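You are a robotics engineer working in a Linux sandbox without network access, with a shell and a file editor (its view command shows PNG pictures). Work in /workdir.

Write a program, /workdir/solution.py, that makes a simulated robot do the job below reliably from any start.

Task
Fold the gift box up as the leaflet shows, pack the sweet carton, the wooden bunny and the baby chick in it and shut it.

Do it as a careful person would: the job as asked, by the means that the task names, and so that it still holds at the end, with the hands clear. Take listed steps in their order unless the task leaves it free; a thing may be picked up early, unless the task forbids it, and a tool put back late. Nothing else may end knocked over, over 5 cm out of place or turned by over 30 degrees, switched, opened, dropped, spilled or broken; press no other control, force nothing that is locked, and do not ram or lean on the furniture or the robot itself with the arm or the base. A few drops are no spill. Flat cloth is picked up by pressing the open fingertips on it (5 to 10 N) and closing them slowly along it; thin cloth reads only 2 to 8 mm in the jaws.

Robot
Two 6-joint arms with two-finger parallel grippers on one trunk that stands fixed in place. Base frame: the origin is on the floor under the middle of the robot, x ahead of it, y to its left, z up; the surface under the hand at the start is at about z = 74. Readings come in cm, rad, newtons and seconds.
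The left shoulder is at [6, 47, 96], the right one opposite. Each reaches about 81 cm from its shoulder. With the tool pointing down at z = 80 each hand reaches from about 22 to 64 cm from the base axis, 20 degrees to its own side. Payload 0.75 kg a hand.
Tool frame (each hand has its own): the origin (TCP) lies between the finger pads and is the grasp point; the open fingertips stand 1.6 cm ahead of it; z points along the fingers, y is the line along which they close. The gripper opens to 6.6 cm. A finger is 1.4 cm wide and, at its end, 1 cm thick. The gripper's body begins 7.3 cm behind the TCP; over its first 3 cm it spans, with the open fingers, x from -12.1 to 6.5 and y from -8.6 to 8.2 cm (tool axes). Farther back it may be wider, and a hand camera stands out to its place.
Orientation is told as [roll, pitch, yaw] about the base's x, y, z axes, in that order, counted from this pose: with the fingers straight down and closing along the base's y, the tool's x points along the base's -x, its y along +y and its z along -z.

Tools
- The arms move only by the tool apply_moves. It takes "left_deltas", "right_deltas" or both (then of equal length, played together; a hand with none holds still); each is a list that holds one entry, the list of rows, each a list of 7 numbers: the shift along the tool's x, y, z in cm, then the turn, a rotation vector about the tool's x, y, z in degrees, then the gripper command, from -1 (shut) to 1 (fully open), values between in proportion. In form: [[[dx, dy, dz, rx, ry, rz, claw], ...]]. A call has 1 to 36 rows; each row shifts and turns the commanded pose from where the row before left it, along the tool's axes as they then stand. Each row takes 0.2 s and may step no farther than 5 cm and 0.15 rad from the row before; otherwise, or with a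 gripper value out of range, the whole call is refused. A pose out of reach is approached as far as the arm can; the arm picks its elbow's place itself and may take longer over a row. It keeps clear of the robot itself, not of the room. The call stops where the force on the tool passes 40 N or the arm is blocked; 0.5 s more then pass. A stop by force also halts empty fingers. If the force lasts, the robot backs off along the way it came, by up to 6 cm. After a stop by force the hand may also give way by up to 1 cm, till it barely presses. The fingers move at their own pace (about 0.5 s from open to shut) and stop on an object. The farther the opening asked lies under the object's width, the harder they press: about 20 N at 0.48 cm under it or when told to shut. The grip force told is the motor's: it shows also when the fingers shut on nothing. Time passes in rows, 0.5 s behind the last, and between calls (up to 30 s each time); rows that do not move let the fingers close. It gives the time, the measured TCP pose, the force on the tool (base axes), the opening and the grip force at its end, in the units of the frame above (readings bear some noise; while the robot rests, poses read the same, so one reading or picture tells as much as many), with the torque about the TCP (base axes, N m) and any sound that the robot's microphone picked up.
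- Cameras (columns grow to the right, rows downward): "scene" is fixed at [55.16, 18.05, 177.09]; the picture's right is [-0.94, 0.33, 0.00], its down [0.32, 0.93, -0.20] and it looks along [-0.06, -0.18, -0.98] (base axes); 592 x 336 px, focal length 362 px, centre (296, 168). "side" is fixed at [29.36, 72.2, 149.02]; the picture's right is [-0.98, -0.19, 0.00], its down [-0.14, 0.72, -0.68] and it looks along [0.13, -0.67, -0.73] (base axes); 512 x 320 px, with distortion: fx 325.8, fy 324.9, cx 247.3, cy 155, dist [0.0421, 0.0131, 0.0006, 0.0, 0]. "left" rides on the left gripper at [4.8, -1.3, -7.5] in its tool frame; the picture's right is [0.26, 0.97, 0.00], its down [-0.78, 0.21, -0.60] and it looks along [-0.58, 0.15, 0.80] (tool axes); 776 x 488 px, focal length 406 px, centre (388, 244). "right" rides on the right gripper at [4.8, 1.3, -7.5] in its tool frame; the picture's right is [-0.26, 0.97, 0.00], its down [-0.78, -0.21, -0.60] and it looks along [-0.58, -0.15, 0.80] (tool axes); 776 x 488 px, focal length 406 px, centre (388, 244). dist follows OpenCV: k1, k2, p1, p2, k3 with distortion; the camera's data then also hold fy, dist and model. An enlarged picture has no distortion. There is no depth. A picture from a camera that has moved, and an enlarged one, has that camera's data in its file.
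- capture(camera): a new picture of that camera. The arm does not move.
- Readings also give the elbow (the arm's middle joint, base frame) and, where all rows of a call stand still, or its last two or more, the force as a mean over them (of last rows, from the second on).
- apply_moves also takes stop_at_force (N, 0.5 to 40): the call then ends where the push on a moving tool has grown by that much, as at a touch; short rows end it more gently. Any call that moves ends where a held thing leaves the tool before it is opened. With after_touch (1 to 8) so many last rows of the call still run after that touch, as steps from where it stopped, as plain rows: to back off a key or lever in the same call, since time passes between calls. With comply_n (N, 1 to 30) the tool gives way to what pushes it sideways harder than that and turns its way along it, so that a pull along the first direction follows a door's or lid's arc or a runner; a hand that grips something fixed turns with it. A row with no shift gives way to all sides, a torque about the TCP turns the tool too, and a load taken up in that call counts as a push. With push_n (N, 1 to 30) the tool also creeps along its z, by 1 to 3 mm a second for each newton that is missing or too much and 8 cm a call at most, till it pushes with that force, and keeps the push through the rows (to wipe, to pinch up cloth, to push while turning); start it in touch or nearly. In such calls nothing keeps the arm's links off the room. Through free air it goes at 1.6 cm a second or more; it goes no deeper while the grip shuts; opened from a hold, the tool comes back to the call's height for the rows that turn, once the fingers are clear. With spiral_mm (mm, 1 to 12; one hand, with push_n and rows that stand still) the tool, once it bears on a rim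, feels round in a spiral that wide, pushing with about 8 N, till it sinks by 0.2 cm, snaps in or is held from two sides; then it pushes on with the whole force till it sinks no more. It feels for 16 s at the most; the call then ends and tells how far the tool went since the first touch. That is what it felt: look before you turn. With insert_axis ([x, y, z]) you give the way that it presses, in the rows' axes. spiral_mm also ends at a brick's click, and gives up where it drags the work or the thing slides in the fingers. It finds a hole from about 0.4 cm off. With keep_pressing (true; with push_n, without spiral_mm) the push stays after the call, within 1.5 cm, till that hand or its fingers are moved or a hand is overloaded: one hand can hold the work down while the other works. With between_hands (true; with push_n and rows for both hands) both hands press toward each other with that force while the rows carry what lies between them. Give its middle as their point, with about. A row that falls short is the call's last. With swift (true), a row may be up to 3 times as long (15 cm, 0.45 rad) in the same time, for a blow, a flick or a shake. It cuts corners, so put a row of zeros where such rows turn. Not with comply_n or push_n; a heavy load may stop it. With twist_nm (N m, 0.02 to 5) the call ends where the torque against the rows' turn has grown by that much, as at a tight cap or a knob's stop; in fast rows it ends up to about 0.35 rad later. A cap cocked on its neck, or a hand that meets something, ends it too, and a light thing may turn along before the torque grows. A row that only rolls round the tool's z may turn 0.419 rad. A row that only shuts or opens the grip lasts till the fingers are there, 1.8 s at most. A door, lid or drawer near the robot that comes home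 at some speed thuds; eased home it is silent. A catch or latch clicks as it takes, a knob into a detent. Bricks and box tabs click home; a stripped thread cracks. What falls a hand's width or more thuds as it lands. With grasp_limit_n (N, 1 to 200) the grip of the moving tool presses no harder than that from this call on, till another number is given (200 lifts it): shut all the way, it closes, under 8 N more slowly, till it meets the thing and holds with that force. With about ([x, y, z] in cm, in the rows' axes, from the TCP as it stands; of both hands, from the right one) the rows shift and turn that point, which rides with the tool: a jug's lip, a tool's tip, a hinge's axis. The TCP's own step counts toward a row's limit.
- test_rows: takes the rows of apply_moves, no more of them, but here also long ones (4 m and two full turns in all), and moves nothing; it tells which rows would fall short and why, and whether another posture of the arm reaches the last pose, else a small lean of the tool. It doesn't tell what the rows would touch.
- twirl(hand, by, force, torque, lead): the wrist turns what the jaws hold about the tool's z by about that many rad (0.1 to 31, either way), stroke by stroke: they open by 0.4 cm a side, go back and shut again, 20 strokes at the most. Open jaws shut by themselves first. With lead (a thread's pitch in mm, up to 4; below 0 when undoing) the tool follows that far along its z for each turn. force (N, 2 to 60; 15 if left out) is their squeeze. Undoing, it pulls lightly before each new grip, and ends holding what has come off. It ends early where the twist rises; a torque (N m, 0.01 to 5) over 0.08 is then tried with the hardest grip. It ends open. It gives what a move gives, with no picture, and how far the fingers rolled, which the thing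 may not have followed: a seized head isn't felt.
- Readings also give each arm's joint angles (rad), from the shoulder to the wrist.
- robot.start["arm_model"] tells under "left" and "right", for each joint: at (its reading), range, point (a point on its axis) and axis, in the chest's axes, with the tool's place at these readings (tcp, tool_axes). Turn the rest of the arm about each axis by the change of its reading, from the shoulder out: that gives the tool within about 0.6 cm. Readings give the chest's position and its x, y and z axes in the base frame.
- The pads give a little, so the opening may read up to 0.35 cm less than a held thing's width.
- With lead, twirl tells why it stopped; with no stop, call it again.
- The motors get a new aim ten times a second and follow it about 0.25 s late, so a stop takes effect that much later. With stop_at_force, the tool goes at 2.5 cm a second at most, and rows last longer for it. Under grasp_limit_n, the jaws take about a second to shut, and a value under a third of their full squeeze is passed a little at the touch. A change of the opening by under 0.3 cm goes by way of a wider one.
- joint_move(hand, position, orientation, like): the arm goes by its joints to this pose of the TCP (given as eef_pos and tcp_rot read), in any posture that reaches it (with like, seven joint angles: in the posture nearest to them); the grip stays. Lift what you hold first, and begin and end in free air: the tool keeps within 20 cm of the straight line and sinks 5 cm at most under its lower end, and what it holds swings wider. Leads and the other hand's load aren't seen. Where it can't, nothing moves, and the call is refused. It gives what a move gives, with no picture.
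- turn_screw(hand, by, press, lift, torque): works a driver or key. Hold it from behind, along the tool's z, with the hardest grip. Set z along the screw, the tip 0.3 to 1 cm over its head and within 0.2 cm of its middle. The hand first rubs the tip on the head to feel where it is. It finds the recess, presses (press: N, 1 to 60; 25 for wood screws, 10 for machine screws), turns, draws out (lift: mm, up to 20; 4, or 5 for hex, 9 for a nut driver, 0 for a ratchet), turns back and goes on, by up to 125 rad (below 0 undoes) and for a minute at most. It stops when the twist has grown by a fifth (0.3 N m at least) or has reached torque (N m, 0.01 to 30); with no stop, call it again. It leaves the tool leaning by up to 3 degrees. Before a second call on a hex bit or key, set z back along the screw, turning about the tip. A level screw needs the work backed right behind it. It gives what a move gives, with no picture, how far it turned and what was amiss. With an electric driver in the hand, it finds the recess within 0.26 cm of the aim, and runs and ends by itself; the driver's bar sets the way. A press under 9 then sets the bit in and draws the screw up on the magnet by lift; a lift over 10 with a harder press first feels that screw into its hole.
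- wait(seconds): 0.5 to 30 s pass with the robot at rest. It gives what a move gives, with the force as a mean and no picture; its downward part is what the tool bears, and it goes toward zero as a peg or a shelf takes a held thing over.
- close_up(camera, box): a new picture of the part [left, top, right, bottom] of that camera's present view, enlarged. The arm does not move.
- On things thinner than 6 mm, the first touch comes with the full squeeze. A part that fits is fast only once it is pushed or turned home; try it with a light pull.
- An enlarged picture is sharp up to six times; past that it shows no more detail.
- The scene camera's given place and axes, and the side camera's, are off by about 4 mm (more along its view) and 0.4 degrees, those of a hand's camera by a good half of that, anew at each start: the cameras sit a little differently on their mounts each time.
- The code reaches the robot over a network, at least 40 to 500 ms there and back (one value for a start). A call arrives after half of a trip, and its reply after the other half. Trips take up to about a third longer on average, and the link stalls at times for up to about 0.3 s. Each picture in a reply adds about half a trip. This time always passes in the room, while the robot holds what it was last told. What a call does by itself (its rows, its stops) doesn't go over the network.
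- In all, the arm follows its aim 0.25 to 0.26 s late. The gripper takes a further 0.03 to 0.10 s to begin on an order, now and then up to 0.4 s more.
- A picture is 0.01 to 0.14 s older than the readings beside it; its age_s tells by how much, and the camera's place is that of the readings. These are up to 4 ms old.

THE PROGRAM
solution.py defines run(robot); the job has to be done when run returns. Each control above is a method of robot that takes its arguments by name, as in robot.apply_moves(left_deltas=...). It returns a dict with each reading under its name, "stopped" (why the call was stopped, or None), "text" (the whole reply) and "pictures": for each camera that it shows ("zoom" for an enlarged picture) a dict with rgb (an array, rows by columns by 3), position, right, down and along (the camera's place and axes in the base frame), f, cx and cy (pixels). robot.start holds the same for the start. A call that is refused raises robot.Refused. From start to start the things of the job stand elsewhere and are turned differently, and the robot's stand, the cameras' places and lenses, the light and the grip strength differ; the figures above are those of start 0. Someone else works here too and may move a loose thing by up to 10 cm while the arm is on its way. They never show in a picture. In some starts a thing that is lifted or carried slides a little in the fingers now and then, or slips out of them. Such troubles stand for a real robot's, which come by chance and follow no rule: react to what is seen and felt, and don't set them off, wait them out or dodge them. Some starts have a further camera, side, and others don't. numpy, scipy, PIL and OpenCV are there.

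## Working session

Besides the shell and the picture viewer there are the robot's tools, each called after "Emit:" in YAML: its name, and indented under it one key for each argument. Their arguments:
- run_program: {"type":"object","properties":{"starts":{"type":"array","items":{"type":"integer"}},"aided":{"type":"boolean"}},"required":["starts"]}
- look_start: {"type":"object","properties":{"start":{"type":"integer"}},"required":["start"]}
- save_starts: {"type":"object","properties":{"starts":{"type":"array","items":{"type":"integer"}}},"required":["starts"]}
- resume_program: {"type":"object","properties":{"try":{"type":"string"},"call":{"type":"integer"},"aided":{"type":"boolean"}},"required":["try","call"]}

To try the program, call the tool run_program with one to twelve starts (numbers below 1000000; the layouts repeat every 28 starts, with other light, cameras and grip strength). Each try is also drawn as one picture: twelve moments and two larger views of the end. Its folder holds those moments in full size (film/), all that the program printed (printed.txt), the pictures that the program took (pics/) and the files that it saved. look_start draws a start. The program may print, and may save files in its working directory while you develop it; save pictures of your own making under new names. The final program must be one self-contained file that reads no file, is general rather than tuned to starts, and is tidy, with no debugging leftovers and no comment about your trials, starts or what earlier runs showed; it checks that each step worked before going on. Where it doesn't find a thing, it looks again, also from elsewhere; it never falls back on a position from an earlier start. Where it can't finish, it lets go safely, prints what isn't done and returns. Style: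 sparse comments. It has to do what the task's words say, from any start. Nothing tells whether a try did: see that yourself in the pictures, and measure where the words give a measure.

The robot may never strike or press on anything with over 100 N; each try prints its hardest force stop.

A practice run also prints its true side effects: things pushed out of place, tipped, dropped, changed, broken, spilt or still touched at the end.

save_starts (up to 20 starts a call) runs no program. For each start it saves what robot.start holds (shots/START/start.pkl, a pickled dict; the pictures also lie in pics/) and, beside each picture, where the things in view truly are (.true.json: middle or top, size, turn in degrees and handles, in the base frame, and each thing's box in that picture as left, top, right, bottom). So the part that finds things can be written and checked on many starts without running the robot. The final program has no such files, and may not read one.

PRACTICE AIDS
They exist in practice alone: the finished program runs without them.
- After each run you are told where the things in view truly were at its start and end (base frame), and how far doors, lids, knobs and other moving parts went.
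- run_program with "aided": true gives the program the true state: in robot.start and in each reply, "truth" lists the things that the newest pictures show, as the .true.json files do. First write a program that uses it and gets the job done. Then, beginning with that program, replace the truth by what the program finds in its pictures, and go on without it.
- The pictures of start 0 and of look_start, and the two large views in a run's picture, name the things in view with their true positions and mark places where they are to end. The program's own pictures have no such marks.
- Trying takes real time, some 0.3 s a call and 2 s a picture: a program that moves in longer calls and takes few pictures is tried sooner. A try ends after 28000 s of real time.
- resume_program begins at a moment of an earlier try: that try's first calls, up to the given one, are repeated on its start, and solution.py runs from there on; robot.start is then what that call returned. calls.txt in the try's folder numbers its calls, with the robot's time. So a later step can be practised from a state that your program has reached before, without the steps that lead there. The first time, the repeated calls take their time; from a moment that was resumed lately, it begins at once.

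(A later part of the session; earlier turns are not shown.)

```bash
cd /workdir; cat m_job.py
```

```text
from m_task import *

# ---------------------------------------------------------------- the job
FLOOR = [(x, y) for x in (-5.5, 0, 5.5, 10) for y in (-9, -4.5, 0, 4.5, 9)]
LEFT_FLAP, RIGHT_FLAP = ([(x, s * y) for x in (-5.5, 0, 5.5) for y in (13, 17, 21.5)] for s in (1, -1))
# for each stage of the work: the ranges of x, y, yaw and distance from the right shoulder in which the arms do well, and the table that it needs
PLACES = {
    "front wall": ([(41.5, 43.5), (7, 15), (-12, 2), (0, 69)], FLOOR + LEFT_FLAP + RIGHT_FLAP + [(-13.3, 3.5), (-13.3, -3.5)] + [(-11, y) for y in (-12, -6, 0, 6, 12)]),
    "right side": ([(33, 42), (6, 14), (-5, 10), (0, 67)], FLOOR + LEFT_FLAP + RIGHT_FLAP + [(0, -23.8)]),
    "rest": ([(33, 38), (-1, 8), (8, 16), (0, 58.5)], FLOOR + LEFT_FLAP + [(0, 23.8)] + [(x, -13) for x in (-4, 2, 8)]),
}


class Job(Folder):
    def __init__(self, robot):
        super().__init__(robot)
        self.held = None
        self.tries = Counter()
        self.clicked = Counter()
        self.packed = False

    def better_place(self, stage):
        """Where the box had better stand for a stage of the work, or None if it stands well enough."""
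        (ranges, spots), now = map(np.array, PLACES[stage]), self.box.state[:3]
        places = np.r_[[now], grid(np.arange(26, 48, 0.5), np.arange(-6, 25), np.arange(-20, 25, 4))]
        figures = np.c_[places, np.linalg.norm(places[:, :2] - self.arms["right"].shoulder[:2], axis=1)]
        cost = (((figures - np.clip(figures, *ranges.T)) / [1.5, 3, 10, 2.5]) ** 2).sum(1) + 0.002 * (((places - now) / [1, 1, 3]) ** 2).sum(1)
        c, s = polar(places[:, 2:])
        x, y = places[:, :1] + c * spots[:, 0] - s * spots[:, 1], places[:, 1:2] + s * spots[:, 0] + c * spots[:, 1]
        free = map_coordinates(self.free, [(x - TABLE_X[0, 0]) / CELL, (y - TABLE_Y[0, 0]) / CELL], order=1)
        for gift in self.gifts.values():
            if not self.inside(gift):
                free = np.minimum(free, np.hypot(x - gift.foot[0], y - gift.foot[1]) - 4)
        cost += 8 * (np.maximum(1.1 - free, 0) ** 2).sum(1) + 0.2 * np.maximum(2.5 - free.min(1), 0)
        return places[cost.argmin()] if cost[0] > cost.min() + 0.7 else None

    def take_hold(self, g, hold, grasp):
        (p, R, grip, *_), touched = hold.plan(*grasp)
        back = -5 * R[:, 2] if hold.pinch else 1.2 * Z
        self.travel(g, p + hold.entry + back, R, grip)
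        self.settle(g, 0.3)
        self.confirm()
        self.move(g, way(p + hold.entry, speed=5), *[way(grip=-1)] * (4 * hold.pinch), way(p, push=-hold.force / 2 * Z), way(push=-hold.force * Z))
        self.held = g, hold.kind, touched, [way(), *[way(grip=grip)] * (3 * hold.pinch), way(p + back, speed=6)]

    def holds(self, h):
        return bool(self.held) and self.held[0] == h

    def let_go(self):
        if self.held:
            (g, _, _, release), self.held = self.held, None
            self.move(g, *release)
            self.watch(g)

    def look(self, folds):
        """Updates the box from new pictures. folds: the creases that were worked on, with their likely folds, or None for any."""
        before = self.box
        self.box, share = self.see(folds)
        if share > 0.7 and np.linalg.norm(self.box.state[:2] - before.state[:2]) < 2.5:
            return
        best = self.box, share
        for _ in range(2):
            self.box = before
            best = max(best, self.search(folds), key=lambda found: found[1])
            self.box, share = best
            if share > 0.6:
                return
            self.parked = {}
            self.stand_back(True)
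        if share < 0.45:
            raise Stuck("the box is not to be made out")

    def perform(self, hands, make):
        """Does a step with the hand that has room for it, the other one holding the box meanwhile. make(hand) gives the step."""
        if self.held and OTHER[self.held[0]] in hands:
            step = make(OTHER[self.held[0]])
            if step.hold and step.hold.kind == self.held[1]:
                room, option, _ = self.choose(step, borne=self.held[2])
                if room > 0.1:
                    return step.act(*option)
        self.let_go()
        choices = []
        for step in map(make, hands):
            if not step.hold:
                self.rest(OTHER[step.h])
            choices.append((*self.choose(step, step.hold), step))
            if choices[-1][0] > 0.6:
                break
        room, option, grasp, step = max(choices, key=lambda choice: choice[0])
        if room < -1:
            raise Failed("there is no room to work")
        if step.hold:
            self.watch(step.h)
            self.take_hold(OTHER[step.h], step.hold, grasp)
            self.look({})
            if not self.held:
                raise Failed("the box is not held")
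            step = make(step.h)
            step.seeds = option[None]
            option = self.choose(step)[1]
        else:
            self.rest(OTHER[step.h])
        return step.act(*option)

    def wanting(self, name, wish, least):
        return self.box[name] < (wish if self.tries[f"fold the {name}"] < 2 else least)

    def overfold(self, name, first):
        """How far to push a crease so that it springs back to square."""
        return min(self.bent[name] + (89 - self.box[name]) / 0.6, 168) if name in self.bent else first

    def moving(self, stage):
        place = self.better_place(stage) if self.tries[f"move the box for the {stage}"] < 2 else None
        return place is not None and (f"move the box for the {stage}", HANDS, lambda h: self.carry(h, place))

    def walls(self):
        box = self.box
        if box["back"] < 9:
            return "lift the back wall", HANDS, self.lift_back
        if box["back"] < 62:
            return "raise the back wall", HANDS, lambda h: self.bend_back(h, 88 if box["back"] < 40 else 138)
        if box["front"] < 30:
            return self.moving("front wall") or ("lift the front wall", HANDS, self.lift_front)
        if "front" not in self.bent and self.bent.get("back", 0) < 150:
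            return "fold the back", HANDS, lambda h: self.bend_back(h, 152)
        if self.wanting("front", 76, 68):
            return "fold the front", HANDS, lambda h: self.bend_front(h, self.overfold("front", 147))
        if all(box[f"{h} outer"] < 8 and box.over(h) < 12 for h in HANDS) and (move := self.moving("right side")):
            return move
        for side in HANDS:
            for wall, angle in (("back", 148), ("front", 152)):
                if self.wanting(name := f"{side} {wall} ear", 78, 65):
                    return f"fold the {name}", [side], lambda h: self.fold_ear(h, wall, self.overfold(name, angle))
        if abs(box["back"] - 88) > 5.5 and self.tries["square the back wall"] < 2:
            return "square the back wall", ["right"], self.square_back

    def sides(self):
        box = self.box
        for h in HANDS[::-1]:
            if box[f"{h} outer"] < 25 and box.over(h) < 15:
                return (h == "left" and self.moving("rest")) or (f"lift the {h} side", [h], self.lift_side)
            if box[f"{h} outer"] < 25:
                return f"raise the {h} side", [h], self.raise_side
            if box[f"{h} outer"] < 80 or box.over(h) < 155:
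                if box.over(h) < 76 and self.tries[f"crease the {h} side"] < 3:
                    return f"crease the {h} side", [h], self.crease_side
                return f"roll the {h} side in", [h], self.roll_side
            if self.clicked[h] < 2 and self.tries[f"click the {h} side home"] < 2:
                return f"click the {h} side home", [h], self.click_side

    def packing(self):
        if self.packed:
            return None
        self.let_go()
        for h in HANDS:
            self.rest(h)
        self.find_gifts()
        for name in GIFTS:
            if name not in self.gifts:
                raise Stuck(f"the {name} is not to be seen")
            if not self.inside(self.gifts[name]):
                self.note({}, but=name)
                return self.moving("rest") or (f"pack the {name}", HANDS[::-1], lambda h: self.pack(h, self.gifts[name]))
        self.packed = True

    def lid(self):
        box = self.box
        if box["back"] + box["lid"] < 125:
            for side in HANDS:
                if self.wanting(name := f"{side} wing", 85, 80):
                    return f"fold the {name}", [side], lambda h: self.fold_wing(h, self.overfold(name, 152))
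            if self.wanting("tuck", 45, 30):
                return "fold the tuck", ["right"], lambda h: self.fold_tuck(h, 95)
        if box["back"] + box["lid"] < 172:
            return "shut the lid", ["right"], self.shut_lid

    def next_step(self):
        """What is to be done next: its name, the hands that can do it, and what makes the step for a hand."""
        begun = any(self.box[f"{h} outer"] > 25 for h in HANDS)
        return (not begun and self.walls()) or self.sides() or self.packing() or self.lid()

    def stand_back(self, failed):
        """Takes the hands that are not holding the box aside; after a failure both, the way that they have come."""
        for _ in range(4):
            with suppress(Failed):
                for h in HANDS:
                    if failed and not self.holds(h):
                        self.back_out(h)
                if failed:
                    self.let_go()
                for h in HANDS:
                    if h not in self.parked and not self.holds(h):
                        self.watch(h)
                return
            failed = True
        raise Stuck("the hands can't get clear")

    def work(self):
        for _ in range(90):
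            clicks, folds = self.clicks, None
            try:
                if not (todo := self.next_step()):
                    return self.let_go()
                name, hands, make = todo
                self.tries[name] += 1
                self.attempt = self.tries[name]
                if self.attempt > 9:
                    raise Stuck(f"could not {name}")
                folds = self.perform(hands, make)
                self.clicked[hands[0]] += self.clicks - clicks
                if self.clicked[hands[0]] >= 2:
                    self.locked |= dict(zip(side_wall(hands[0]), (90, 88, 92, 90, 90)))
            except Failed:
                self.carrying = False
            self.stand_back(folds is None)
            self.look(folds)
        raise Stuck("too much went wrong")

    def left_to_do(self):
        if not self.box:
            return "all of it"
        folded = all(self.box[f"{h} outer"] > 80 and self.box.over(h) > 155 for h in HANDS)
        loose = [f"pack the {name}" for name in GIFTS if name not in self.gifts or not self.inside(self.gifts[name])]
        return ", ".join(["fold the box up"] * (not folded) + loose + ["shut the lid"])

    def give_up(self):
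        """Opens the fingers and takes both hands clear."""
        with suppress(Failed, Stuck, self.robot.Refused):
            self.stand_back(True)
        for h in HANDS:
            with suppress(Failed, self.robot.Refused):
                self.move(h, way(grip=1))
                self.rest(h)


def run(robot):
    job = Job(robot)
    try:
        job.calibrate()
        job.work()
    except (Failed, Stuck, robot.Refused) as reason:
        job.give_up()
        print(f"Stopped: {reason}. Not done: {job.left_to_do()}.")
```

```bash
cd /workdir; cat m_motion.py m_cal.py
```

```text
from m_room import *
from m_track import *

# ---------------------------------------------------------------- motion
OTHER = {"left": "right", "right": "left"}
SIDE = {"left": 1, "right": -1}


def way(p=None, R=None, grip=None, push=(0, 0, 0), speed=None):
    """A waypoint: the fingertips' place, the tool's axes, the grip, the force that the tool is to exert, and cm/s."""
    return p, R, grip, np.asarray(push, float), speed


def ease(arm, q, miss):
    """How far a posture is from the joints' limits, a stretched elbow and a straight wrist, on the scale of a clearance."""
    inside = np.minimum(q - arm.limits[:, 0], arm.limits[:, 1] - q).min()
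    return min(8 * inside - 1.2, 40 * inside - 2.5, 8 * (q[2] - 0.35), 10 * abs(q[4]) - 2) - 2 * miss


class Motion:
    def __init__(self, robot):
        self.robot = robot
        self.arms = {h: Arm(h, robot.start) for h in HANDS}
        self.reply = robot.start
        self.box = None
        self.carrying = False
        self.trail = {h: [] for h in HANDS}
        self.clicks = 0
        self.things = np.zeros((0, 4), np.float32)

    def call(self, name, **args):
        r = self.reply = getattr(self.robot, name)(**args)
        if "left_eef_pos" in r:
            for arm in self.arms.values():
                arm.read(r)
        self.clicks += r["text"].count("click")
        return r

    def steps(self, arm, points, start=None):
        """Cuts waypoints into one step (true joint angles, grip, force) for each row."""
        q, grip, push = start or (arm.q_goal + arm.offset, arm.grip, arm.push)
        a = (*arm.fk(q), grip, push, 15)
        out = []
        for w in points:
            b = [old if new is None else new for old, new in zip(a, way(*w))]
            v = rotvec(b[1] @ a[1].T)
            n = max(1, int(np.ceil(max(np.linalg.norm(b[0] - a[0]) / (0.2 * b[4]), np.linalg.norm(v) / 0.1, np.linalg.norm(b[3] - a[3]) / 9) - 1e-3)))
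            for t in np.arange(1, n + 1) / n:
                q, miss = arm.ik(a[0] + (b[0] - a[0]) * t, rot(v * t) @ a[1], q)
                if miss > 0.05:
                    raise Failed(f"the {arm.name} hand can't reach {np.round(b[0], 1)}")
                out.append((q, a[2] + (b[2] - a[2]) * t, a[3] + (b[3] - a[3]) * t))
            a = b
        return out

    def rows(self, arm, steps):
        rows, states = [], []
        q0, (p0, R0), lead, jaws = arm.q_goal, arm.sent, arm.lead, arm.grip
        for q, grip, push in steps:
            q = q - arm.offset
            lag, sag = arm.slack(q, push)
            lead = np.clip(lead + 5 * (q - q0), -lag, lag)
            p, R = arm.fk(q + lead - sag)
            shift, v = R0.T @ (p - TIP * R[:, 2] - p0) + TIP * Z, rotvec(R0.T @ R)
            shift, v = shift / max(1, np.linalg.norm(shift) / 4.95), v / max(1, np.linalg.norm(v) / 0.148)
            R = R0 @ rot(v)
            p = p0 + R0 @ (shift - TIP * Z) + TIP * R[:, 2]
            if abs(grip - jaws) > 0.1 or abs(grip) > 0.999:
                jaws = float(np.clip(grip, -1, 1))
            rows.append([*map(float, shift), *map(float, np.degrees(v)), jaws])
            q0, p0, R0 = q, p, R
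            states.append((q, lead, (p, R), jaws, push))
        return rows, states

    def play(self, plans, **args):
        """Runs steps, the same number for each hand. Card that springs from a finger does not end the move."""
        while n := min(36, *map(len, plans.values())):
            held = {h: (arm.q_goal + arm.offset, arm.grip, arm.push) for h, arm in self.arms.items() if arm.push.any()}
            parts = {h: self.rows(self.arms[h], steps[:n]) for h, steps in plans.items()}
            r = self.call("apply_moves", **{h + "_deltas": [rows] for h, (rows, _) in parts.items()}, **args)
            if row := re.search(r"row (\d+)", r["stopped"] or ""):
                n = min(n, max(int(row[1]), 1))
            for h, (_, states) in parts.items():
                arm = self.arms[h]
                arm.q_goal, arm.lead, arm.sent, arm.grip, arm.push = states[n - 1]
                self.trail[h] += plans[h][:n]
            short = [h for h in plans if f"{h} hand out of reach" in r["text"]]
            for h in HANDS if r["stopped"] else short:
                self.arms[h].reset()
            if short:
                raise Failed(f"the {short[0]} hand fell short")
            if r["stopped"] and (self.carrying or "left the tool" not in r["stopped"]):
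                raise Failed(r["stopped"])
            plans = {h: steps[n - bool(r["stopped"]):] for h, steps in plans.items()}
            if r["stopped"]:
                plans = {h: [step] * min(map(len, plans.values())) for h, step in held.items()} | plans

    def move(self, h, *points, **args):
        self.play({h: self.steps(self.arms[h], points)}, **args)

    def press(self, h, force):
        """Corrects the push of a hand that is in touch by what it reads."""
        arm = self.arms[h]
        self.move(h, way(push=arm.push + force + arm.force))

    def wait(self, seconds):
        self.call("wait", seconds=seconds)

    def back_out(self, h):
        """Takes a hand back along the way that it has come since it left free air."""
        trail = [(q, grip, np.zeros(3)) for q, grip, _ in self.trail[h][::-1]]
        for skipped in (0, 4, 12, max(len(trail) - 1, 0)):
            with suppress(Failed):
                self.play({h: trail[skipped:] + trail[-1:] * 2}, grasp_limit_n=200)
                break
        self.trail[h] = []

    def obstacles(self, h):
        other = self.arms[OTHER[h]]
        return np.concatenate([self.things, arm_cloud(other, *other.goal, other.grip)] + ([box_cloud(self.box)] if self.box else []))

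    def swing(self, arm, q0, q1, grip):
        """Steps from one posture to another, by the joints."""
        t = np.linspace(0, 1, 30)
        poses = [arm.fk(q0 + (q1 - q0) * s) for s in t]
        cost = np.cumsum([0] + [max(np.linalg.norm(b[0] - a[0]) / 4.0, np.linalg.norm(rotvec(b[1] @ a[1].T)) / 0.12, np.abs(q1 - q0).max() / 29 / 0.2)
                                for a, b in zip(poses, poses[1:])]) + 1e-6 * t
        marks = np.r_[np.linspace(0, cost[-1], 2 + int(cost[-1]))[1:-1], np.maximum(cost[-1] - np.array([0.35, 0.08]), cost[-1] * 0.6), cost[-1]]
        return [(q0 + (q1 - q0) * s, grip, np.zeros(3)) for s in np.interp(np.sort(marks), cost, t)]

    def route(self, h, p, R, grip, load=0):
        """Steps through free air to that pose, by the first of some detours that keeps clear of everything."""
        arm = self.arms[h]
        cloud = self.obstacles(h)
        q0, (q1, miss) = arm.q_goal + arm.offset, arm.ik(p, R, arm.posture(p, R)[0])
        if miss > 0.02:
            raise Failed(f"the {h} hand can't reach {np.round(p, 1)}")

        def room_at(q):
            tip, axes, P, _ = arm.chain(q)
            return min(clearance(arm, tip, axes, grip_of(load) if load else grip, cloud, P[2], load > 0), tip[2] - TABLE), tip

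        ends = [(q0, *arm.fk(q0)), (q1, p, R)]
        room = [min(room_at(q)[0], 2.0) - 0.1 for q, _, _ in ends]
        rng = np.random.default_rng(0)
        # a detour leads from either end back along the tool, to the hand's own side, up and toward the robot
        detours = [(0, 0, 0, 0), (0, 0, 6, 0), (6, 0, 0, 0), (5, 0, 8, 0), (10, 0, 0, 0), (0, 10, 6, 0), (3, 12, 5, 4), (5, 0, 16, 0), (6, 14, 12, 0), (6, 22, 16, 0)]
        detours = [np.array([d, d]) for d in detours]
        best = (-np.inf, None, None)
        for i in range(70):
            detour = detours[i] if i < len(detours) else best[2] + rng.normal(size=(2, 4)) * [3, 6, 4, 3] * (rng.random((2, 4)) < 0.5)
            vias = [arm.ik(e - back * A[:, 2] + [-near, SIDE[h] * aside, up], A, q)[0] for (q, e, A), (back, aside, up, near) in zip(ends, detour) if i]
            path = [q0, *vias, q1]
            legs = [self.swing(arm, a, b, grip) for a, b in zip(path, path[1:])]
            steps = [s for leg in legs[:-1] for s in leg[:-3] + leg[-1:]] + legs[-1]
            margin = np.inf
            for q, _, _ in steps:
                near, tip = room_at(q)
                need = min(2.0, *(r + 0.25 * np.linalg.norm(tip - e[1]) for r, e in zip(room, ends)))
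                margin = min(margin, near - need)
                if margin < best[0]:
                    break
            if margin > best[0]:
                best = (margin, steps, detour)
            if best[0] > -0.02 * i:
                break
        if best[0] < -1.2:
            raise Failed(f"the {h} hand has no free way to {np.round(p, 1)}")
        return best[1]

    def travel(self, h, p, R, grip=None, load=0):
        arm = self.arms[h]
        grip = arm.grip if grip is None else grip
        if grip < arm.grip:
            self.play({h: [(arm.q_goal + arm.offset, grip, np.zeros(3))]})
        steps = self.route(h, p, R, arm.grip, load)
        steps[-3:] = [(q, grip, push) for q, _, push in steps[-3:]]
        self.trail[h] = []
        self.play({h: steps})
        self.trail[h] = steps[-1:]
        arm.learn()

    def settle(self, h, within=0.15):
        arm = self.arms[h]
        for _ in range(3):
            if np.linalg.norm(arm.pose[0] - arm.goal[0]) < within:
                break
            q, arm.q_goal = arm.q_goal + arm.offset, arm.q.copy()
            self.play({h: [(q, arm.grip, np.zeros(3))]})
            arm.learn()
from m_motion import *

# ---------------------------------------------------------------- calibration
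VIEWPOINTS = [(45, -10, 0, 33), (10, -15, 25, 33), (45, 10, 15, 30), (85, 5, -10, 33), (110, -15, -25, 33), (60, -25, -25, 30), (30, -20, -15, 36), (0, 5, 30, 30)]
VIEWPOINTS += [(yaw, lean, roll, 35) for lean in (10, 0, 20) for yaw in (60, 30, 90, 5, 115) for roll in (0, 25, -25, 45, -45)]


def pose_error(a, b):
    return np.r_[a[0] - b[0], cv2.Rodrigues(a[1] @ b[1].T)[0].ravel()]


def adjust(arms, scene, box, sightings):
    """Fits the joints' offsets, the cameras' mounts and the blank's place to camera poses seen in the blank's frame.

    A sighting is (camera, joint readings, pose, covariance). Gives the scene camera's pose and the blank."""
    noise = np.diag([0.03] * 3 + [0.001] * 3) ** 2
    whiten = [np.linalg.inv(np.linalg.cholesky(s[3] + noise)) for s in sightings]
    spread = np.r_[np.tile([0.02, 0.02, 0.03, 0.06, 0.06, 0.06], 2), np.tile([0.15] * 3 + [0.004] * 3, 2), [0.5] * 3, [0.007] * 3, 5, 5, 10]

    def parts(x):
        x = x * spread
        mounts = {h: shifted(arms[h].told_mount, d) for h, d in zip(HANDS, x[12:24].reshape(2, 6))}
        return dict(zip(HANDS, x[:12].reshape(2, 6))), mounts, shifted(scene, x[24:30]), box.state[:3] + x[30:]

    def residuals(x):
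        offsets, mounts, fixed, (bx, by, yaw) = parts(x)
        back, out = turn(Z, box.state[2] - yaw), []
        for (name, q, seen, _), W in zip(sightings, whiten):
            p, R = fixed
            if name in arms:
                p, R = arms[name].fk(q + offsets[name])
                p, R = p + R @ mounts[name][0], R @ mounts[name][1]
            out.append(W @ pose_error((back @ (p - [bx, by, 0]) + [*box.state[:2], 0], back @ R), seen))
        return np.r_[np.concatenate(out), x]

    fit = least_squares(residuals, np.zeros(len(spread)))
    offsets, mounts, fixed, place = parts(least_squares(residuals, fit.x, loss="soft_l1", f_scale=2.0).x)
    for h, arm in arms.items():
        arm.offset, arm.mount = offsets[h], mounts[h]
    return fixed, flat_box(*place)


class Eyes(Motion):
    def __init__(self, robot):
        super().__init__(robot)
        self.gains = {"scene": balance(robot.start["pictures"]["scene"])}
        self.lens = View(robot.start["pictures"]["scene"], self.gains["scene"])
        self.scene = self.lens.p, self.lens.R
        self.free, self.room, self.gifts = None, self.things, {}
        self.parked, self.locked = {}, {}

    def picture(self, h):
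        picture = self.call("capture", camera=h)["pictures"][h]
        return View(picture, self.gains[h] if h in self.gains else balance(picture), self.arms[h].camera())

    def zoom(self, points):
        """An enlarged picture of the scene camera that holds these points."""
        size, uv = self.lens.size, self.lens.project(points, self.scene)
        lo, hi = uv.min(0) - 6, uv.max(0) + 6
        span = size * np.clip(((hi - lo) / size).max(), 1 / 6, 1)
        lo = np.clip((lo + hi - span) / 2, 0, size - span)
        reply = self.call("close_up", camera="scene", box=[int(round(v)) for v in (*lo, *(lo + span))])
        return View(reply["pictures"]["zoom"], self.gains["scene"], self.scene)

    def overview(self):
        return self.zoom([(x, y, TABLE) for x in (16, 74) for y in (-48, 46)])

    def travel(self, h, *pose, **args):
        self.parked.pop(h, None)
        super().travel(h, *pose, **args)

    def rest(self, h):
        """Takes a hand out of the way and out of the scene camera's view of the table."""
        if self.parked.get(h) != "rest":
            self.travel(h, np.array([24, SIDE[h] * 54, 100.0]), turn(Z, -SIDE[h] * 20) @ DOWN)
            self.parked[h] = "rest"

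    def face(self, h, eye, target):
        """Takes a hand's camera to that place and turns it on the target."""
        arm, along = self.arms[h], unit(target - eye)
        right = unit(cross(along, Z))
        R = turn(right, -7) @ np.array([right, cross(along, right), along]).T @ arm.mount[1].T
        self.travel(h, eye - R @ arm.mount[0], R, 1)

    def watch(self, h):
        """Takes a hand aside, with its camera on the box."""
        if self.parked.get(h) != "watch":
            middle = np.array([*self.box.state[:2], TABLE + 4])
            self.face(h, middle + [max(-5, 26 - middle[0]), SIDE[h] * 30, 24], middle + 2 * X)
            self.parked[h] = "watch"

    def viewpoint(self, h, yaw, lean, roll, distance):
        """A pose from which the hand's camera looks at the blank's middle."""
        arm, s = self.arms[h], SIDE[h]
        R = turn(Z, -s * yaw) @ turn(Y, -lean) @ turn(X, -s * roll) @ DOWN
        aim = R @ arm.mount[1] @ unit([0, -0.15, 1])
        p = self.box.point([5, 0, 0]) - distance * aim - R @ arm.mount[0]
        return p + Z * max(0, TABLE + 12 - p[2]), R

    def sightings(self, h):
        arm, tried, found, gains = self.arms[h], [], [], []
        for spec in VIEWPOINTS:
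            p, R = self.viewpoint(h, *spec)
            q, miss, elbow = arm.posture(p, R)
            new = all(np.linalg.norm(q - other) > 0.45 for other in tried)
            if len(found) < 8 and len(tried) < 12 and new and ease(arm, q, miss) > 0 and clearance(arm, p, R, 1, self.things, elbow) > 3:
                tried.append(q)
                self.travel(h, p, R, 1)
                view = self.picture(h)
                if seen := locate_camera(view, self.box, 100):
                    found.append((h, arm.q.copy(), *seen))
                    gains.append(balance(view.picture))
        if gains:
            self.gains[h] = np.median(gains, 0)
        self.rest(h)
        return found

    def calibrate(self):
        """Finds the blank and learns from it where the hands and cameras truly are."""
        for h in HANDS:
            self.rest(h)
        for _ in range(4):
            self.gains["scene"] = balance(self.overview().picture)
            view = self.overview()
            self.free, self.room = survey(view)
            self.things = self.room
            self.box, share = find_blank(view)
            if share < 0.6:
                continue
            before = locate_camera(self.zoom(self.box.point(EDGE_AT)), self.box, 20)
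            found = [self.sightings(h) for h in HANDS]
            after = locate_camera(self.zoom(self.box.point(EDGE_AT)), self.box, 20)
            if before and after and min(map(len, found)) > 2 and np.linalg.norm(before[0][0] - after[0][0]) < 1.5:
                self.scene, self.box = adjust(self.arms, self.scene, self.box, [("scene", None, *before), ("scene", None, *after), *found[0], *found[1]])
                self.free, self.room = survey(self.overview())
                self.find_gifts()
                return
        raise Stuck("the flat box is not to be seen")

    def inside(self, gift):
        x, y, _ = self.box.local(gift.foot)
        return abs(x) < WIDE and abs(y) < LONG

    def level(self, p):
        """The height of what a thing at p stands on, or None off the table."""
        i, j = np.round((p[:2] - [TABLE_X[0, 0], TABLE_Y[0, 0]]) / CELL).astype(int)
        if (np.abs(self.box.local(p)[:2]) < [WIDE, LONG]).all():
            return TABLE + CARD
        if np.hypot(*(self.room[self.room[:, 3] > 0, :2] - p[:2]).T).min(initial=9) < 1.2:
            return TABLE + 0.4
        return TABLE if 0 <= i < len(self.free) and 0 <= j < len(self.free[0]) and self.free[i, j] > 0 else None

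    def around(self, p, reach):
        return self.zoom([p + [x, y, 0] for x in (-reach, reach) for y in (-reach, reach)])

    def note(self, gifts, but=None):
        self.gifts.update(gifts)
        self.things = np.concatenate([self.room] + [gift.cloud() for name, gift in self.gifts.items() if name != but and not self.inside(gift)])

    def gift_views(self, wanted):
        """Pictures of where the wanted gifts were, of the tray and the box, from a hand too, and then of the whole table."""
        tray = self.room[self.room[:, 3] > 0, :3]
        places = [tray.mean(0)] * bool(len(tray)) + [self.box.point([0, 0, 0])]
        for name in GIFTS:
            if name in wanted and name in self.gifts:
                yield self.around(self.gifts[name].foot, 7)
        for p in places:
            yield self.around(p, 12)
        for p in places[::-1]:
            with suppress(Failed):
                self.face("right", p + [max(-7, 24 - p[0]), -8, 32], p)
                view = self.picture("right")
                self.rest("right")
                yield view
        for x, y in grid((30, 54), (-32, -7, 18)):
            yield self.around(np.array([x, y, TABLE]), 14)

    def find_gifts(self):
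        wanted = set(GIFTS)
        for view in self.gift_views(wanted):
            found = {name: gift for name in wanted if (gift := find_gift(view, name, self.level))}
            self.note(found)
            wanted -= set(found)
            if not wanted:
                break

    def aim(self, h, gift):
        """How far beside its reckoned place the hand's camera sees a gift that it is about to grip."""
        seen = find_gift(self.picture(h), gift.name, self.level)
        turned = seen and gift.name != "chick" and abs((seen.heading - gift.heading + 90) % 180 - 90) > 12
        if not seen or turned or np.linalg.norm(seen.foot - gift.foot) > 1.8:
            self.note({gift.name: seen or gift})
            raise Failed(f"the {gift.name} has moved")
        return seen.foot - gift.foot

    def views(self, margin=3):
        corners = self.box.edges(np.arange(len(EDGE_AT)), np.zeros(len(EDGE_AT)))
        around = np.concatenate([corners + [x, y, 0] for x, y in grid((-margin, margin), (-margin, margin))] + [corners + 3 * Z])
        return [self.zoom(around)] + [self.picture(h) for h in HANDS if self.parked.get(h) == "watch"]

    def see(self, folds):
        return track([Evidence(view) for view in self.views()], self.box, folds, self.locked)

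    def confirm(self):
        """Makes sure that the box has stayed in its place while a hand was on its way."""
        box, share = self.see({})
        if share < 0.45 or (np.abs(box.state - self.box.state)[:3] > [0.7, 0.7, 4]).any():
            raise Failed("the box has moved")

    def search(self, folds):
        """Looks for the box farther off. Gives it and the share of its edges that is found."""
        box = self.box.folded(folds or {})
        self.box = box.placed(find_place([Evidence(self.views(13)[0])], box.state, 12, 20)[:3])
        return self.see(None)
```

```bash
cd /workdir; cat m_vision.py m_plan.py
```

```text
from m_box import *

# ---------------------------------------------------------------- pictures


def sample(image, uv, outside=0.0):
    return map_coordinates(image, [uv[..., 1] - 0.5, uv[..., 0] - 0.5], order=1, cval=outside)


def hues(r, g, b):
    return np.log((r + 6) / (g + 6)), np.log((b + 6) / (g + 6))


def balance(picture):
    """The gains for red, green and blue that give card and table in this picture their usual hues."""
    smooth = cv2.GaussianBlur(picture["rgb"].astype(np.float32), (0, 0), 1.5)
    lit = (smooth.max(2) > 70) & (smooth.max(2) < 250)
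    counts = np.histogram2d(*(hue[lit] for hue in hues(*cv2.split(smooth))), 150, [(-1.5, 1.5)] * 2)[0]
    counts = cv2.GaussianBlur(counts, (0, 0), 1.3)
    both = counts[6:, 18:] * counts[:-6, :-18]
    red, blue = np.array(np.unravel_index(both.argmax(), both.shape)) * 0.02 - 1.49 - [0.21, -0.29]
    gains = np.exp([-red, 0, -blue])
    return gains / gains.prod() ** (1 / 3)


class View:
    def __init__(self, picture, gains, pose=None):
        self.picture = picture
        self.f, self.centre = picture["f"], np.array([picture["cx"], picture["cy"]])
        self.size = np.array(picture["rgb"].shape[1::-1])
        self.p, self.R = pose or told_pose(picture)
        raw = cv2.GaussianBlur(picture["rgb"].astype(np.float32), (0, 0), 0.8)
        r, g, b = cv2.split(raw * np.float32(gains))
        middle, clipped = np.clip(r, np.minimum(g, b), np.maximum(g, b)), np.moveaxis(raw > 247, 2, 0)
        r, g, b = (np.where(full, np.maximum(channel, middle), channel) for channel, full in zip((r, g, b), clipped))
        self.lr, self.lb = lr, lb = hues(r, g, b)
        self.green, self.magenta = g, r + b - 2 * g
        self.pink = np.float32((lr + lb > 0.17) & (lr > 0.1) & (r > 45) | clipped[0] & (lr > 0.05) & (lb > 0.025))
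        self.wood = np.float32((lb < -0.13) & (lr + lb < 0.1) & (r > 50))
        self.blue = np.float32((lb - lr > 0.2) & (lb > 0.03) & (b > 60))
        self.pale = np.float32((np.abs(lr) < 0.13) & (np.abs(lb) < 0.13) & (g > 100))
        self.dark = np.uint8((g < 110) & (np.abs(r - g) < 22) & (np.abs(b - g) < 18))

    def project(self, P, pose=None):
        p, R = pose or (self.p, self.R)
        d = (np.asarray(P, float) - p) @ R
        return self.centre + self.f * d[..., :2] / np.maximum(d[..., 2:], 0.1)

    def rays(self, uv):
        d = (np.asarray(uv, float) - self.centre) / self.f
        return np.concatenate([d, np.ones_like(d[..., :1])], -1) @ self.R.T

    def on_level(self, uv, z):
        d = self.rays(uv)
        return self.p + d * (z - self.p[2]) / d[..., 2:]


def told_pose(picture):
    axes = np.column_stack([picture["right"], picture["down"], picture["along"]])
    return np.array(picture["position"], float), Rotation.from_matrix(axes).as_matrix()


def grid(*axes):
    return np.stack(np.meshgrid(*axes), -1).reshape(-1, len(axes))


def shifted(pose, d):
    return pose[0] + d[:3], rot(d[3:]) @ pose[1]


def find_blank(view):
    """Matches the flat blank's shape to the pink on the table. Gives the box and the share of it that is seen."""
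    cells = 2
    gx, gy = np.meshgrid(np.arange(-20, 100, 1 / cells), np.arange(-70, 80, 1 / cells), indexing="ij")
    uv = view.project(np.dstack([gx, gy, np.full(gx.shape, TABLE + CARD)]))
    pink, wood = sample(view.pink, uv), sample(view.wood, uv)
    tx, ty = np.meshgrid(*[np.arange(-30 * cells, 30 * cells + 1) / cells] * 2, indexing="ij")
    best = (-np.inf,)
    for yaw in range(-180, 180, 3):
        c, s = np.cos(np.radians(yaw)), np.sin(np.radians(yaw))
        shape = (label_at(c * tx + s * ty, c * ty - s * tx) >= 0).astype(np.float32)
        score = cv2.matchTemplate(pink - wood, shape, cv2.TM_CCORR) / shape.sum()
        i, j = np.unravel_index(score.argmax(), score.shape)
        if score[i, j] > best[0]:
            best = (score[i, j], gx[i, j] + 30, gy[i, j] + 30, yaw)
    return flat_box(*best[1:]), best[0]


def seen_edges(view, box):
    """The box's edge points in sight: index, side of the card, pixel, outward normal, what lies beyond."""
    k = np.arange(len(EDGE_AT))
    R = box.R[EDGE_PANEL]
    P = box.edges(k, np.zeros(len(k)))
    along, out = np.einsum("nij,nj->ni", R, EDGE_ALONG), np.einsum("nij,nj->ni", R, EDGE_OUT)
    u = view.project(P)
    t = view.project(P + 0.01 * along) - u
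    n = unit(np.c_[t[:, 1], -t[:, 0]] + 1e-12)
    n *= np.where(((view.project(P + 0.01 * out) - u) * n).sum(1) < 0, -1, 1)[:, None]
    lift = CARD / 2 * np.sign(((view.project(P + 0.01 * R[:, :, 2]) - u) * n).sum(1))
    depth = (P - view.p) @ view.R[:, 2]
    reach = (0.3 * view.f / np.maximum(depth, 1))[:, None]
    first = box.cast(view.p, view.rays(u - 0.3 * reach * n))[1]
    inside = box.cast(view.p, view.rays(u - reach * n))[0]
    beyond = box.cast(view.p, view.rays(u + reach * n))[0]
    ok = (depth > 3) & (first > depth - 0.5) & (inside >= 0) & (u > 4).all(1) & (u < view.size - 4).all(1)
    ok &= np.linalg.norm(t, axis=1) > 0.3 * 0.01 * view.f / np.maximum(depth, 1)
    k, lift = k[ok], lift[ok]
    return k, lift, view.project(box.edges(k, lift)), n[ok], beyond[ok]


def nearest_step(strength, t, reach):
    """Where along each line the strongest step lies, near ones preferred."""
    j = (strength * np.exp(-0.5 * (t / reach) ** 2)).argmax(1)
    w = np.where(np.abs(np.arange(len(t)) - j[:, None]) <= 2, np.maximum(strength, 0) ** 2, 0)
    return w @ t / (w.sum(1) + 1e-9), strength[np.arange(len(j)), j] > 0


def outline_points(view, u, n, reach, beyond):
    t = np.arange(-reach - 3, reach + 3.01, 0.5)
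    line = u[:, None] + n[:, None] * t[:, None]
    pink, other, m = sample(view.pink, line), sample(beyond, line), sample(view.magenta, line)
    strength = np.where((pink[:, :-12] > 0.9) & (other[:, 12:] > 0.9), m[:, 4:-8] - m[:, 8:-4], 0)
    d, ok = nearest_step(strength, t[6:-6], reach)
    return u + n * d[:, None], ok


def locate_camera(view, box, search):
    """Fits the camera's pose to the flat blank. Gives the pose and its covariance, or None."""
    told = (view.p, view.R)
    d = np.zeros(6)
    flat = np.flatnonzero(label_at(*(EDGE_AT + 0.9 * EDGE_OUT).T[:2]) < 0)
    if search:
        score = cv2.GaussianBlur(view.pink - view.wood, (0, 0), 4)
        inner, outer = (box.point(EDGE_AT[flat[::2]] + s * EDGE_OUT[flat[::2]]) for s in (-0.9, 0.9))
        shifts = grid(*[np.arange(-search, search + 1, 5)] * 2)[:, None]
        best = -np.inf
        for roll in np.radians(np.arange(-10, 11, 2.5)):
            for ahead in (-2, 0, 2):
                trial = np.r_[ahead * view.R[:, 2], roll * view.R[:, 2]]
                pose = shifted(told, trial)
                s = (sample(score, view.project(inner, pose) + shifts) - sample(score, view.project(outer, pose) + shifts)).sum(1)
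                if s.max() > best:
                    best, (du, dv) = s.max(), shifts[s.argmax(), 0] / view.f
                    d = trial + np.r_[0, 0, 0, dv * view.R[:, 0] - du * view.R[:, 1]]
    for reach in (20, 16, 12, 8, 5, 3, 3):
        view.p, view.R = shifted(told, d)
        k, lift, u, n, _ = seen_edges(view, box)
        target, ok = outline_points(view, u, n, reach, view.wood)
        ok &= np.isin(k, flat)
        if ok.sum() < 40:
            return None
        P, target, n = box.edges(k[ok], lift[ok]), target[ok], n[ok]
        fit = least_squares(lambda d: np.r_[((view.project(P, shifted(told, d)) - target) * n).sum(1), 0.1 * d[:3]],
                            d, loss="cauchy", f_scale=max(0.5, reach / 6))
        d = fit.x
    if np.median(np.abs(fit.fun)) > 0.5 or np.percentile(np.abs(fit.fun), 85) > 1.2:
        return None
    view.p, view.R = shifted(told, d)
    return (view.p, view.R), 0.4 ** 2 * np.linalg.inv(fit.jac.T @ fit.jac)


# ---------------------------------------------------------------- the table and the things on it
CELL = 0.5
TABLE_X, TABLE_Y = np.meshgrid(np.arange(10, 85, CELL), np.arange(-55, 55, CELL), indexing="ij")


def blobs(mask, close):
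    mask = cv2.morphologyEx(mask.astype(np.uint8), cv2.MORPH_CLOSE, np.ones((close, close), np.uint8))
    return sorted(cv2.findContours(mask, cv2.RETR_EXTERNAL, cv2.CHAIN_APPROX_SIMPLE)[0], key=cv2.contourArea, reverse=True)


def hull(mask, area):
    """The cells within the convex hull of all patches of at least that many square cm."""
    mask = cv2.morphologyEx(mask.astype(np.uint8), cv2.MORPH_OPEN, np.ones((2, 2), np.uint8))
    patches = [outline for outline in blobs(mask, 3) if cv2.contourArea(outline) * CELL ** 2 > area]
    return cv2.fillPoly(0 * mask, [cv2.convexHull(np.concatenate(patches))] if patches else [], 1) > 0


def survey(view):
    """How far each cell of the table is from its edge, the tray and the leaflet, and points on these two."""
    uv = view.project(np.dstack([TABLE_X, TABLE_Y, np.full(TABLE_X.shape, TABLE + 0.4)]))
    table = hull(sample(view.wood + view.pink, uv) > 0.5, 250)
    tray = hull((sample(view.blue, uv) > 0.5) & table, 15)
    paper = hull((sample(view.pale, uv) > 0.5) & table & ~tray & (TABLE_X > 48), 60)
    beyond = np.cumsum(paper, 0) > 0
    foot = (np.cumsum(beyond, 0) == 1) & (np.arange(TABLE_Y.shape[1]) % 4 == 0)
    rim = tray & (np.indices(tray.shape) % 3 == 0).all(0)
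    points = [np.c_[TABLE_X[m] + 0.45 * z, TABLE_Y[m], np.tile([TABLE + z, m is rim], (m.sum(), 1))] for m, z in [(rim, 1)] + [(foot, z) for z in range(0, 28, 3)]]
    free = (table & ~tray & ~beyond).astype(np.uint8)
    return cv2.distanceTransform(free, cv2.DIST_L2, 5) * CELL, np.concatenate(points).astype(np.float32)


def prism(outline, height):
    return np.array([(x, y, z) for x, y in outline for z in (0, height)], float)


def disc(x, radius):
    return [(x + radius * np.cos(a), radius * np.sin(a)) for a in np.arange(16) * np.pi / 8]


def ball(x, z, radius, half):
    return np.array([(*p, z + half * np.sin(a)) for a in np.linspace(-1.5, 1.5, 7) for p in disc(x, radius * np.cos(a))])


# each gift as convex parts, with the origin under the point where it is gripped and its width along y
GIFTS = {
    "carton": [prism(mirrored([(3, 2), (-3, 2)]), 2.2)],
    "bunny": [prism(disc(-0.4, 1.7), 1.8), prism(disc(2.1, 1.15), 1.8), prism(mirrored([(2.6, 0.9), (4.3, 1.0), (4.8, 0.55)]), 1.8)],
    "chick": [ball(0, 1.3, 1.7, 1.3), ball(0.65, 2.45, 1.05, 1.05)],
}


class Gift:
    def __init__(self, name, foot, heading):
        self.name, self.foot, self.heading = name, np.array(foot, float), heading
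        self.parts = [part @ turn(Z, heading).T + foot for part in GIFTS[name]]
        self.width = 2 * float(GIFTS[name][0][:, 1].max())

    def cloud(self):
        points = np.concatenate([np.r_[part[::3], (part[::3] + part.mean(0)) / 2] if len(part) > 12 else np.linspace(part, np.roll(part, 2, 0), 4).reshape(-1, 3)
                                 for part in self.parts])
        return np.c_[points, np.zeros(len(points))].astype(np.float32)

    def shadow(self, view, corner, shape):
        mask = np.zeros(shape, np.uint8)
        for part in self.parts:
            cv2.fillConvexPoly(mask, cv2.convexHull(np.round((view.project(part) - corner - 0.5) * 8).astype(np.int32)), 1, shift=3)
        return mask


def middle_of(mask):
    m = cv2.moments(mask, True)
    return np.array([m["m10"], m["m01"]]) / max(m["m00"], 1) + 0.5


def find_gift(view, name, level):
    """The gift whose outline best matches a patch of its colour, or None. level(p) is the height of what it would stand on there."""
    lr, lb, green = view.lr, view.lb, view.green
    colour = {"carton": (lr < -0.15) & (lr + lb < -0.35) & (green > 40),
              "bunny": (lr > -0.09) & (lb > -0.16) & (lr + lb < 0.16) & (green > 95),
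              "chick": (lb < -0.58) & (lr > -0.08) & (green > 50)}[name]
    best, half = (0.62, None), np.concatenate(GIFTS[name]).mean(0)[2]
    for outline in blobs(cv2.morphologyEx(colour.astype(np.uint8), cv2.MORPH_OPEN, np.ones((2, 2), np.uint8)), 3)[:40]:
        u, v, w, h = cv2.boundingRect(outline)
        spot = view.on_level([u + w / 2, v + h / 2], TABLE + half)
        z, scale = level(spot), view.f / np.linalg.norm(spot - view.p)
        if z is None or not (2.5 < max(w, h) / scale < 12 and cv2.contourArea(outline) > 5 * scale ** 2):
            continue
        corner, shape = np.array([u - w // 2, v - h // 2]), (2 * h, 2 * w)
        patch = cv2.fillPoly(np.zeros(shape, np.uint8), [outline - corner], 1)
        target = view.on_level(corner + middle_of(patch), z + half)

        def match(heading):
            gift = Gift(name, target - half * Z, heading)
            for _ in range(2):
                gift = Gift(name, gift.foot + target - view.on_level(corner + middle_of(gift.shadow(view, corner, shape)), z + half), heading)
            mask = gift.shadow(view, corner, shape)
            return (mask & patch).sum() / (mask | patch).sum(), gift
        found = max(map(match, range(0, 360, 15)), key=lambda m: m[0])
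        found = max(map(match, found[1].heading + np.arange(-9, 10, 1.5)), key=lambda m: m[0])
        beak = np.argwhere((lr > 0.45) & (lb < -0.6))[:, ::-1] + 0.5 if name == "chick" else []
        beak = [d for d in view.on_level(beak, z + 2.45) - found[1].foot if 1.2 < math.hypot(*d[:2]) < 2.6] if len(beak) else []
        if len(beak) > 2:
            found = found[0], match(np.degrees(math.atan2(*np.median(beak, 0)[1::-1])))[1]
        best = max(best, found, key=lambda m: m[0])
    return best[1]
from m_cal import *

# ---------------------------------------------------------------- choosing stances


def polar(angle):
    return np.cos(np.radians(angle)), np.sin(np.radians(angle))


def bear(R, n, gap=0.0):
    """How far the fingertips reach from their middle in that direction."""
    return 0.7 * abs(R[:, 0] @ n) + (1.0 + gap / 2) * abs(R[:, 1] @ n)


class Options:
    """A family of ways to do something: plan(*numbers) for numbers around the seeds."""

    def __init__(self, plan, seeds, spread):
        self.plan, self.seeds, self.spread = plan, np.array(seeds, float), np.array(spread, float)


class Hold(Options):
    """Ways to hold the box while the other hand works: by a pinch or a touch, and with a force downward. The hold is taken at a shift of entry."""

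    def __init__(self, kind, plan, seeds, spread, force, pinch=False, entry=0):
        super().__init__(plan, seeds, spread)
        self.kind, self.force, self.pinch, self.entry = kind, force, pinch, entry


class Step(Options):
    """Ways for a hand to do a piece of work: act(*numbers) does it and gives the creases that it has worked on, with their likely folds."""

    def __init__(self, h, plan, seeds, spread, act, hold=None):
        super().__init__(plan, seeds, spread)
        self.h, self.act, self.hold = h, act, hold


class Planner(Eyes):
    attempt = 1

    def at(self, h, x, y, z):
        """A place by the box, with y toward that hand's side and z from the table."""
        return self.box.point([x, SIDE[h] * y, z - CARD / 2])

    def along(self, h, x, y, z):
        return self.box.vector([x, SIDE[h] * y, z])

    def stance(self, h, ahead, out, camera):
        """Tool axes that lean toward the lid and to the hand's own side, its camera turned inward from the lid; degrees."""
        z = -unit(self.along(h, np.tan(np.radians(ahead)), np.tan(np.radians(out)), 1))
        c, s = polar(camera)
        return tool_axes(z, cross(self.along(h, c, -s, 0), z))

    def rooms(self, h, stages, held, borne, clouds):
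        """The room that the hand has at each stage, and the other hand where it holds the box meanwhile.

        A stage is a waypoint, the box as it then stands and the panels that the fingers may touch."""
        def cloud(box, touched):
            key = (box.state.tobytes(), touched)
            if key not in clouds:
                clouds[key] = np.r_[self.things, box_cloud(box, touched)]
            return clouds[key]

        arm, other = self.arms[h], self.arms[OTHER[h]]
        rest, borne = (held[0][:3], held[1]) if held else ((*other.goal, other.grip), borne)
        q, miss, bent = other.posture(*rest[:2])
        if held:
            yield min(ease(other, q, miss), leeway(other, *held[0][:4]))
        beside, before = arm_cloud(other, *rest), None
        for stage in stages:
            if stage is None:
                before = None
                continue
            point, box, touched = stage
            q, miss, elbow = arm.posture(*point[:2])
            yield ease(arm, q, miss) if before is None or np.abs(q - before).max() < 2.5 else -2
            yield clearance(arm, *point[:3], np.r_[cloud(box, touched), beside], elbow)
            before = q
            if borne:
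                yield clearance(other, *rest, cloud(box, borne), bent)

    def choose(self, work, hold=None, borne=(), tries=250):
        """The room that the best numbers found for a step and for the other hand's hold leave, and these numbers.

        Where that hand holds the box already, borne names the panels that it touches."""
        h, n, clouds, rng = work.h, len(work.spread), {}, np.random.default_rng(self.attempt)
        seeds = [np.r_[a, b] for a in work.seeds for b in (hold.seeds if hold else [[]])]
        spread = np.r_[work.spread, hold.spread if hold else []]

        def worth(option, floor=-np.inf):
            total = 0.0
            for room in self.rooms(h, work.plan(*option[:n]), hold and hold.plan(*option[n:]), borne, clouds):
                total -= max(1.2 - room, 0) ** 2
                if total < floor:
                    break
            return total

        best = (-np.inf,)
        for score, k in sorted(((worth(seed), k) for k, seed in enumerate(seeds)), reverse=True)[:3]:
            step = np.zeros(len(spread))
            for i in range(tries):
                if score + 0.03 * step @ step > -0.15:
                    break
                trial = step + rng.normal(size=len(step)) * (rng.random(len(step)) < 3 / len(step)) * (0.8, 0.25)[i % 2]
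                cost = 0.03 * trial @ trial
                if (value := worth(seeds[k] + trial * spread, score + cost) - cost) > score:
                    step, score = trial, value
            if score > best[0]:
                best = (score, seeds[k] + step * spread)
            if best[0] > -1:
                break
        option = best[1]
        room = min(self.rooms(h, work.plan(*option[:n]), hold and hold.plan(*option[n:]), borne, clouds))
        return room, option[:n], option[n:]
```

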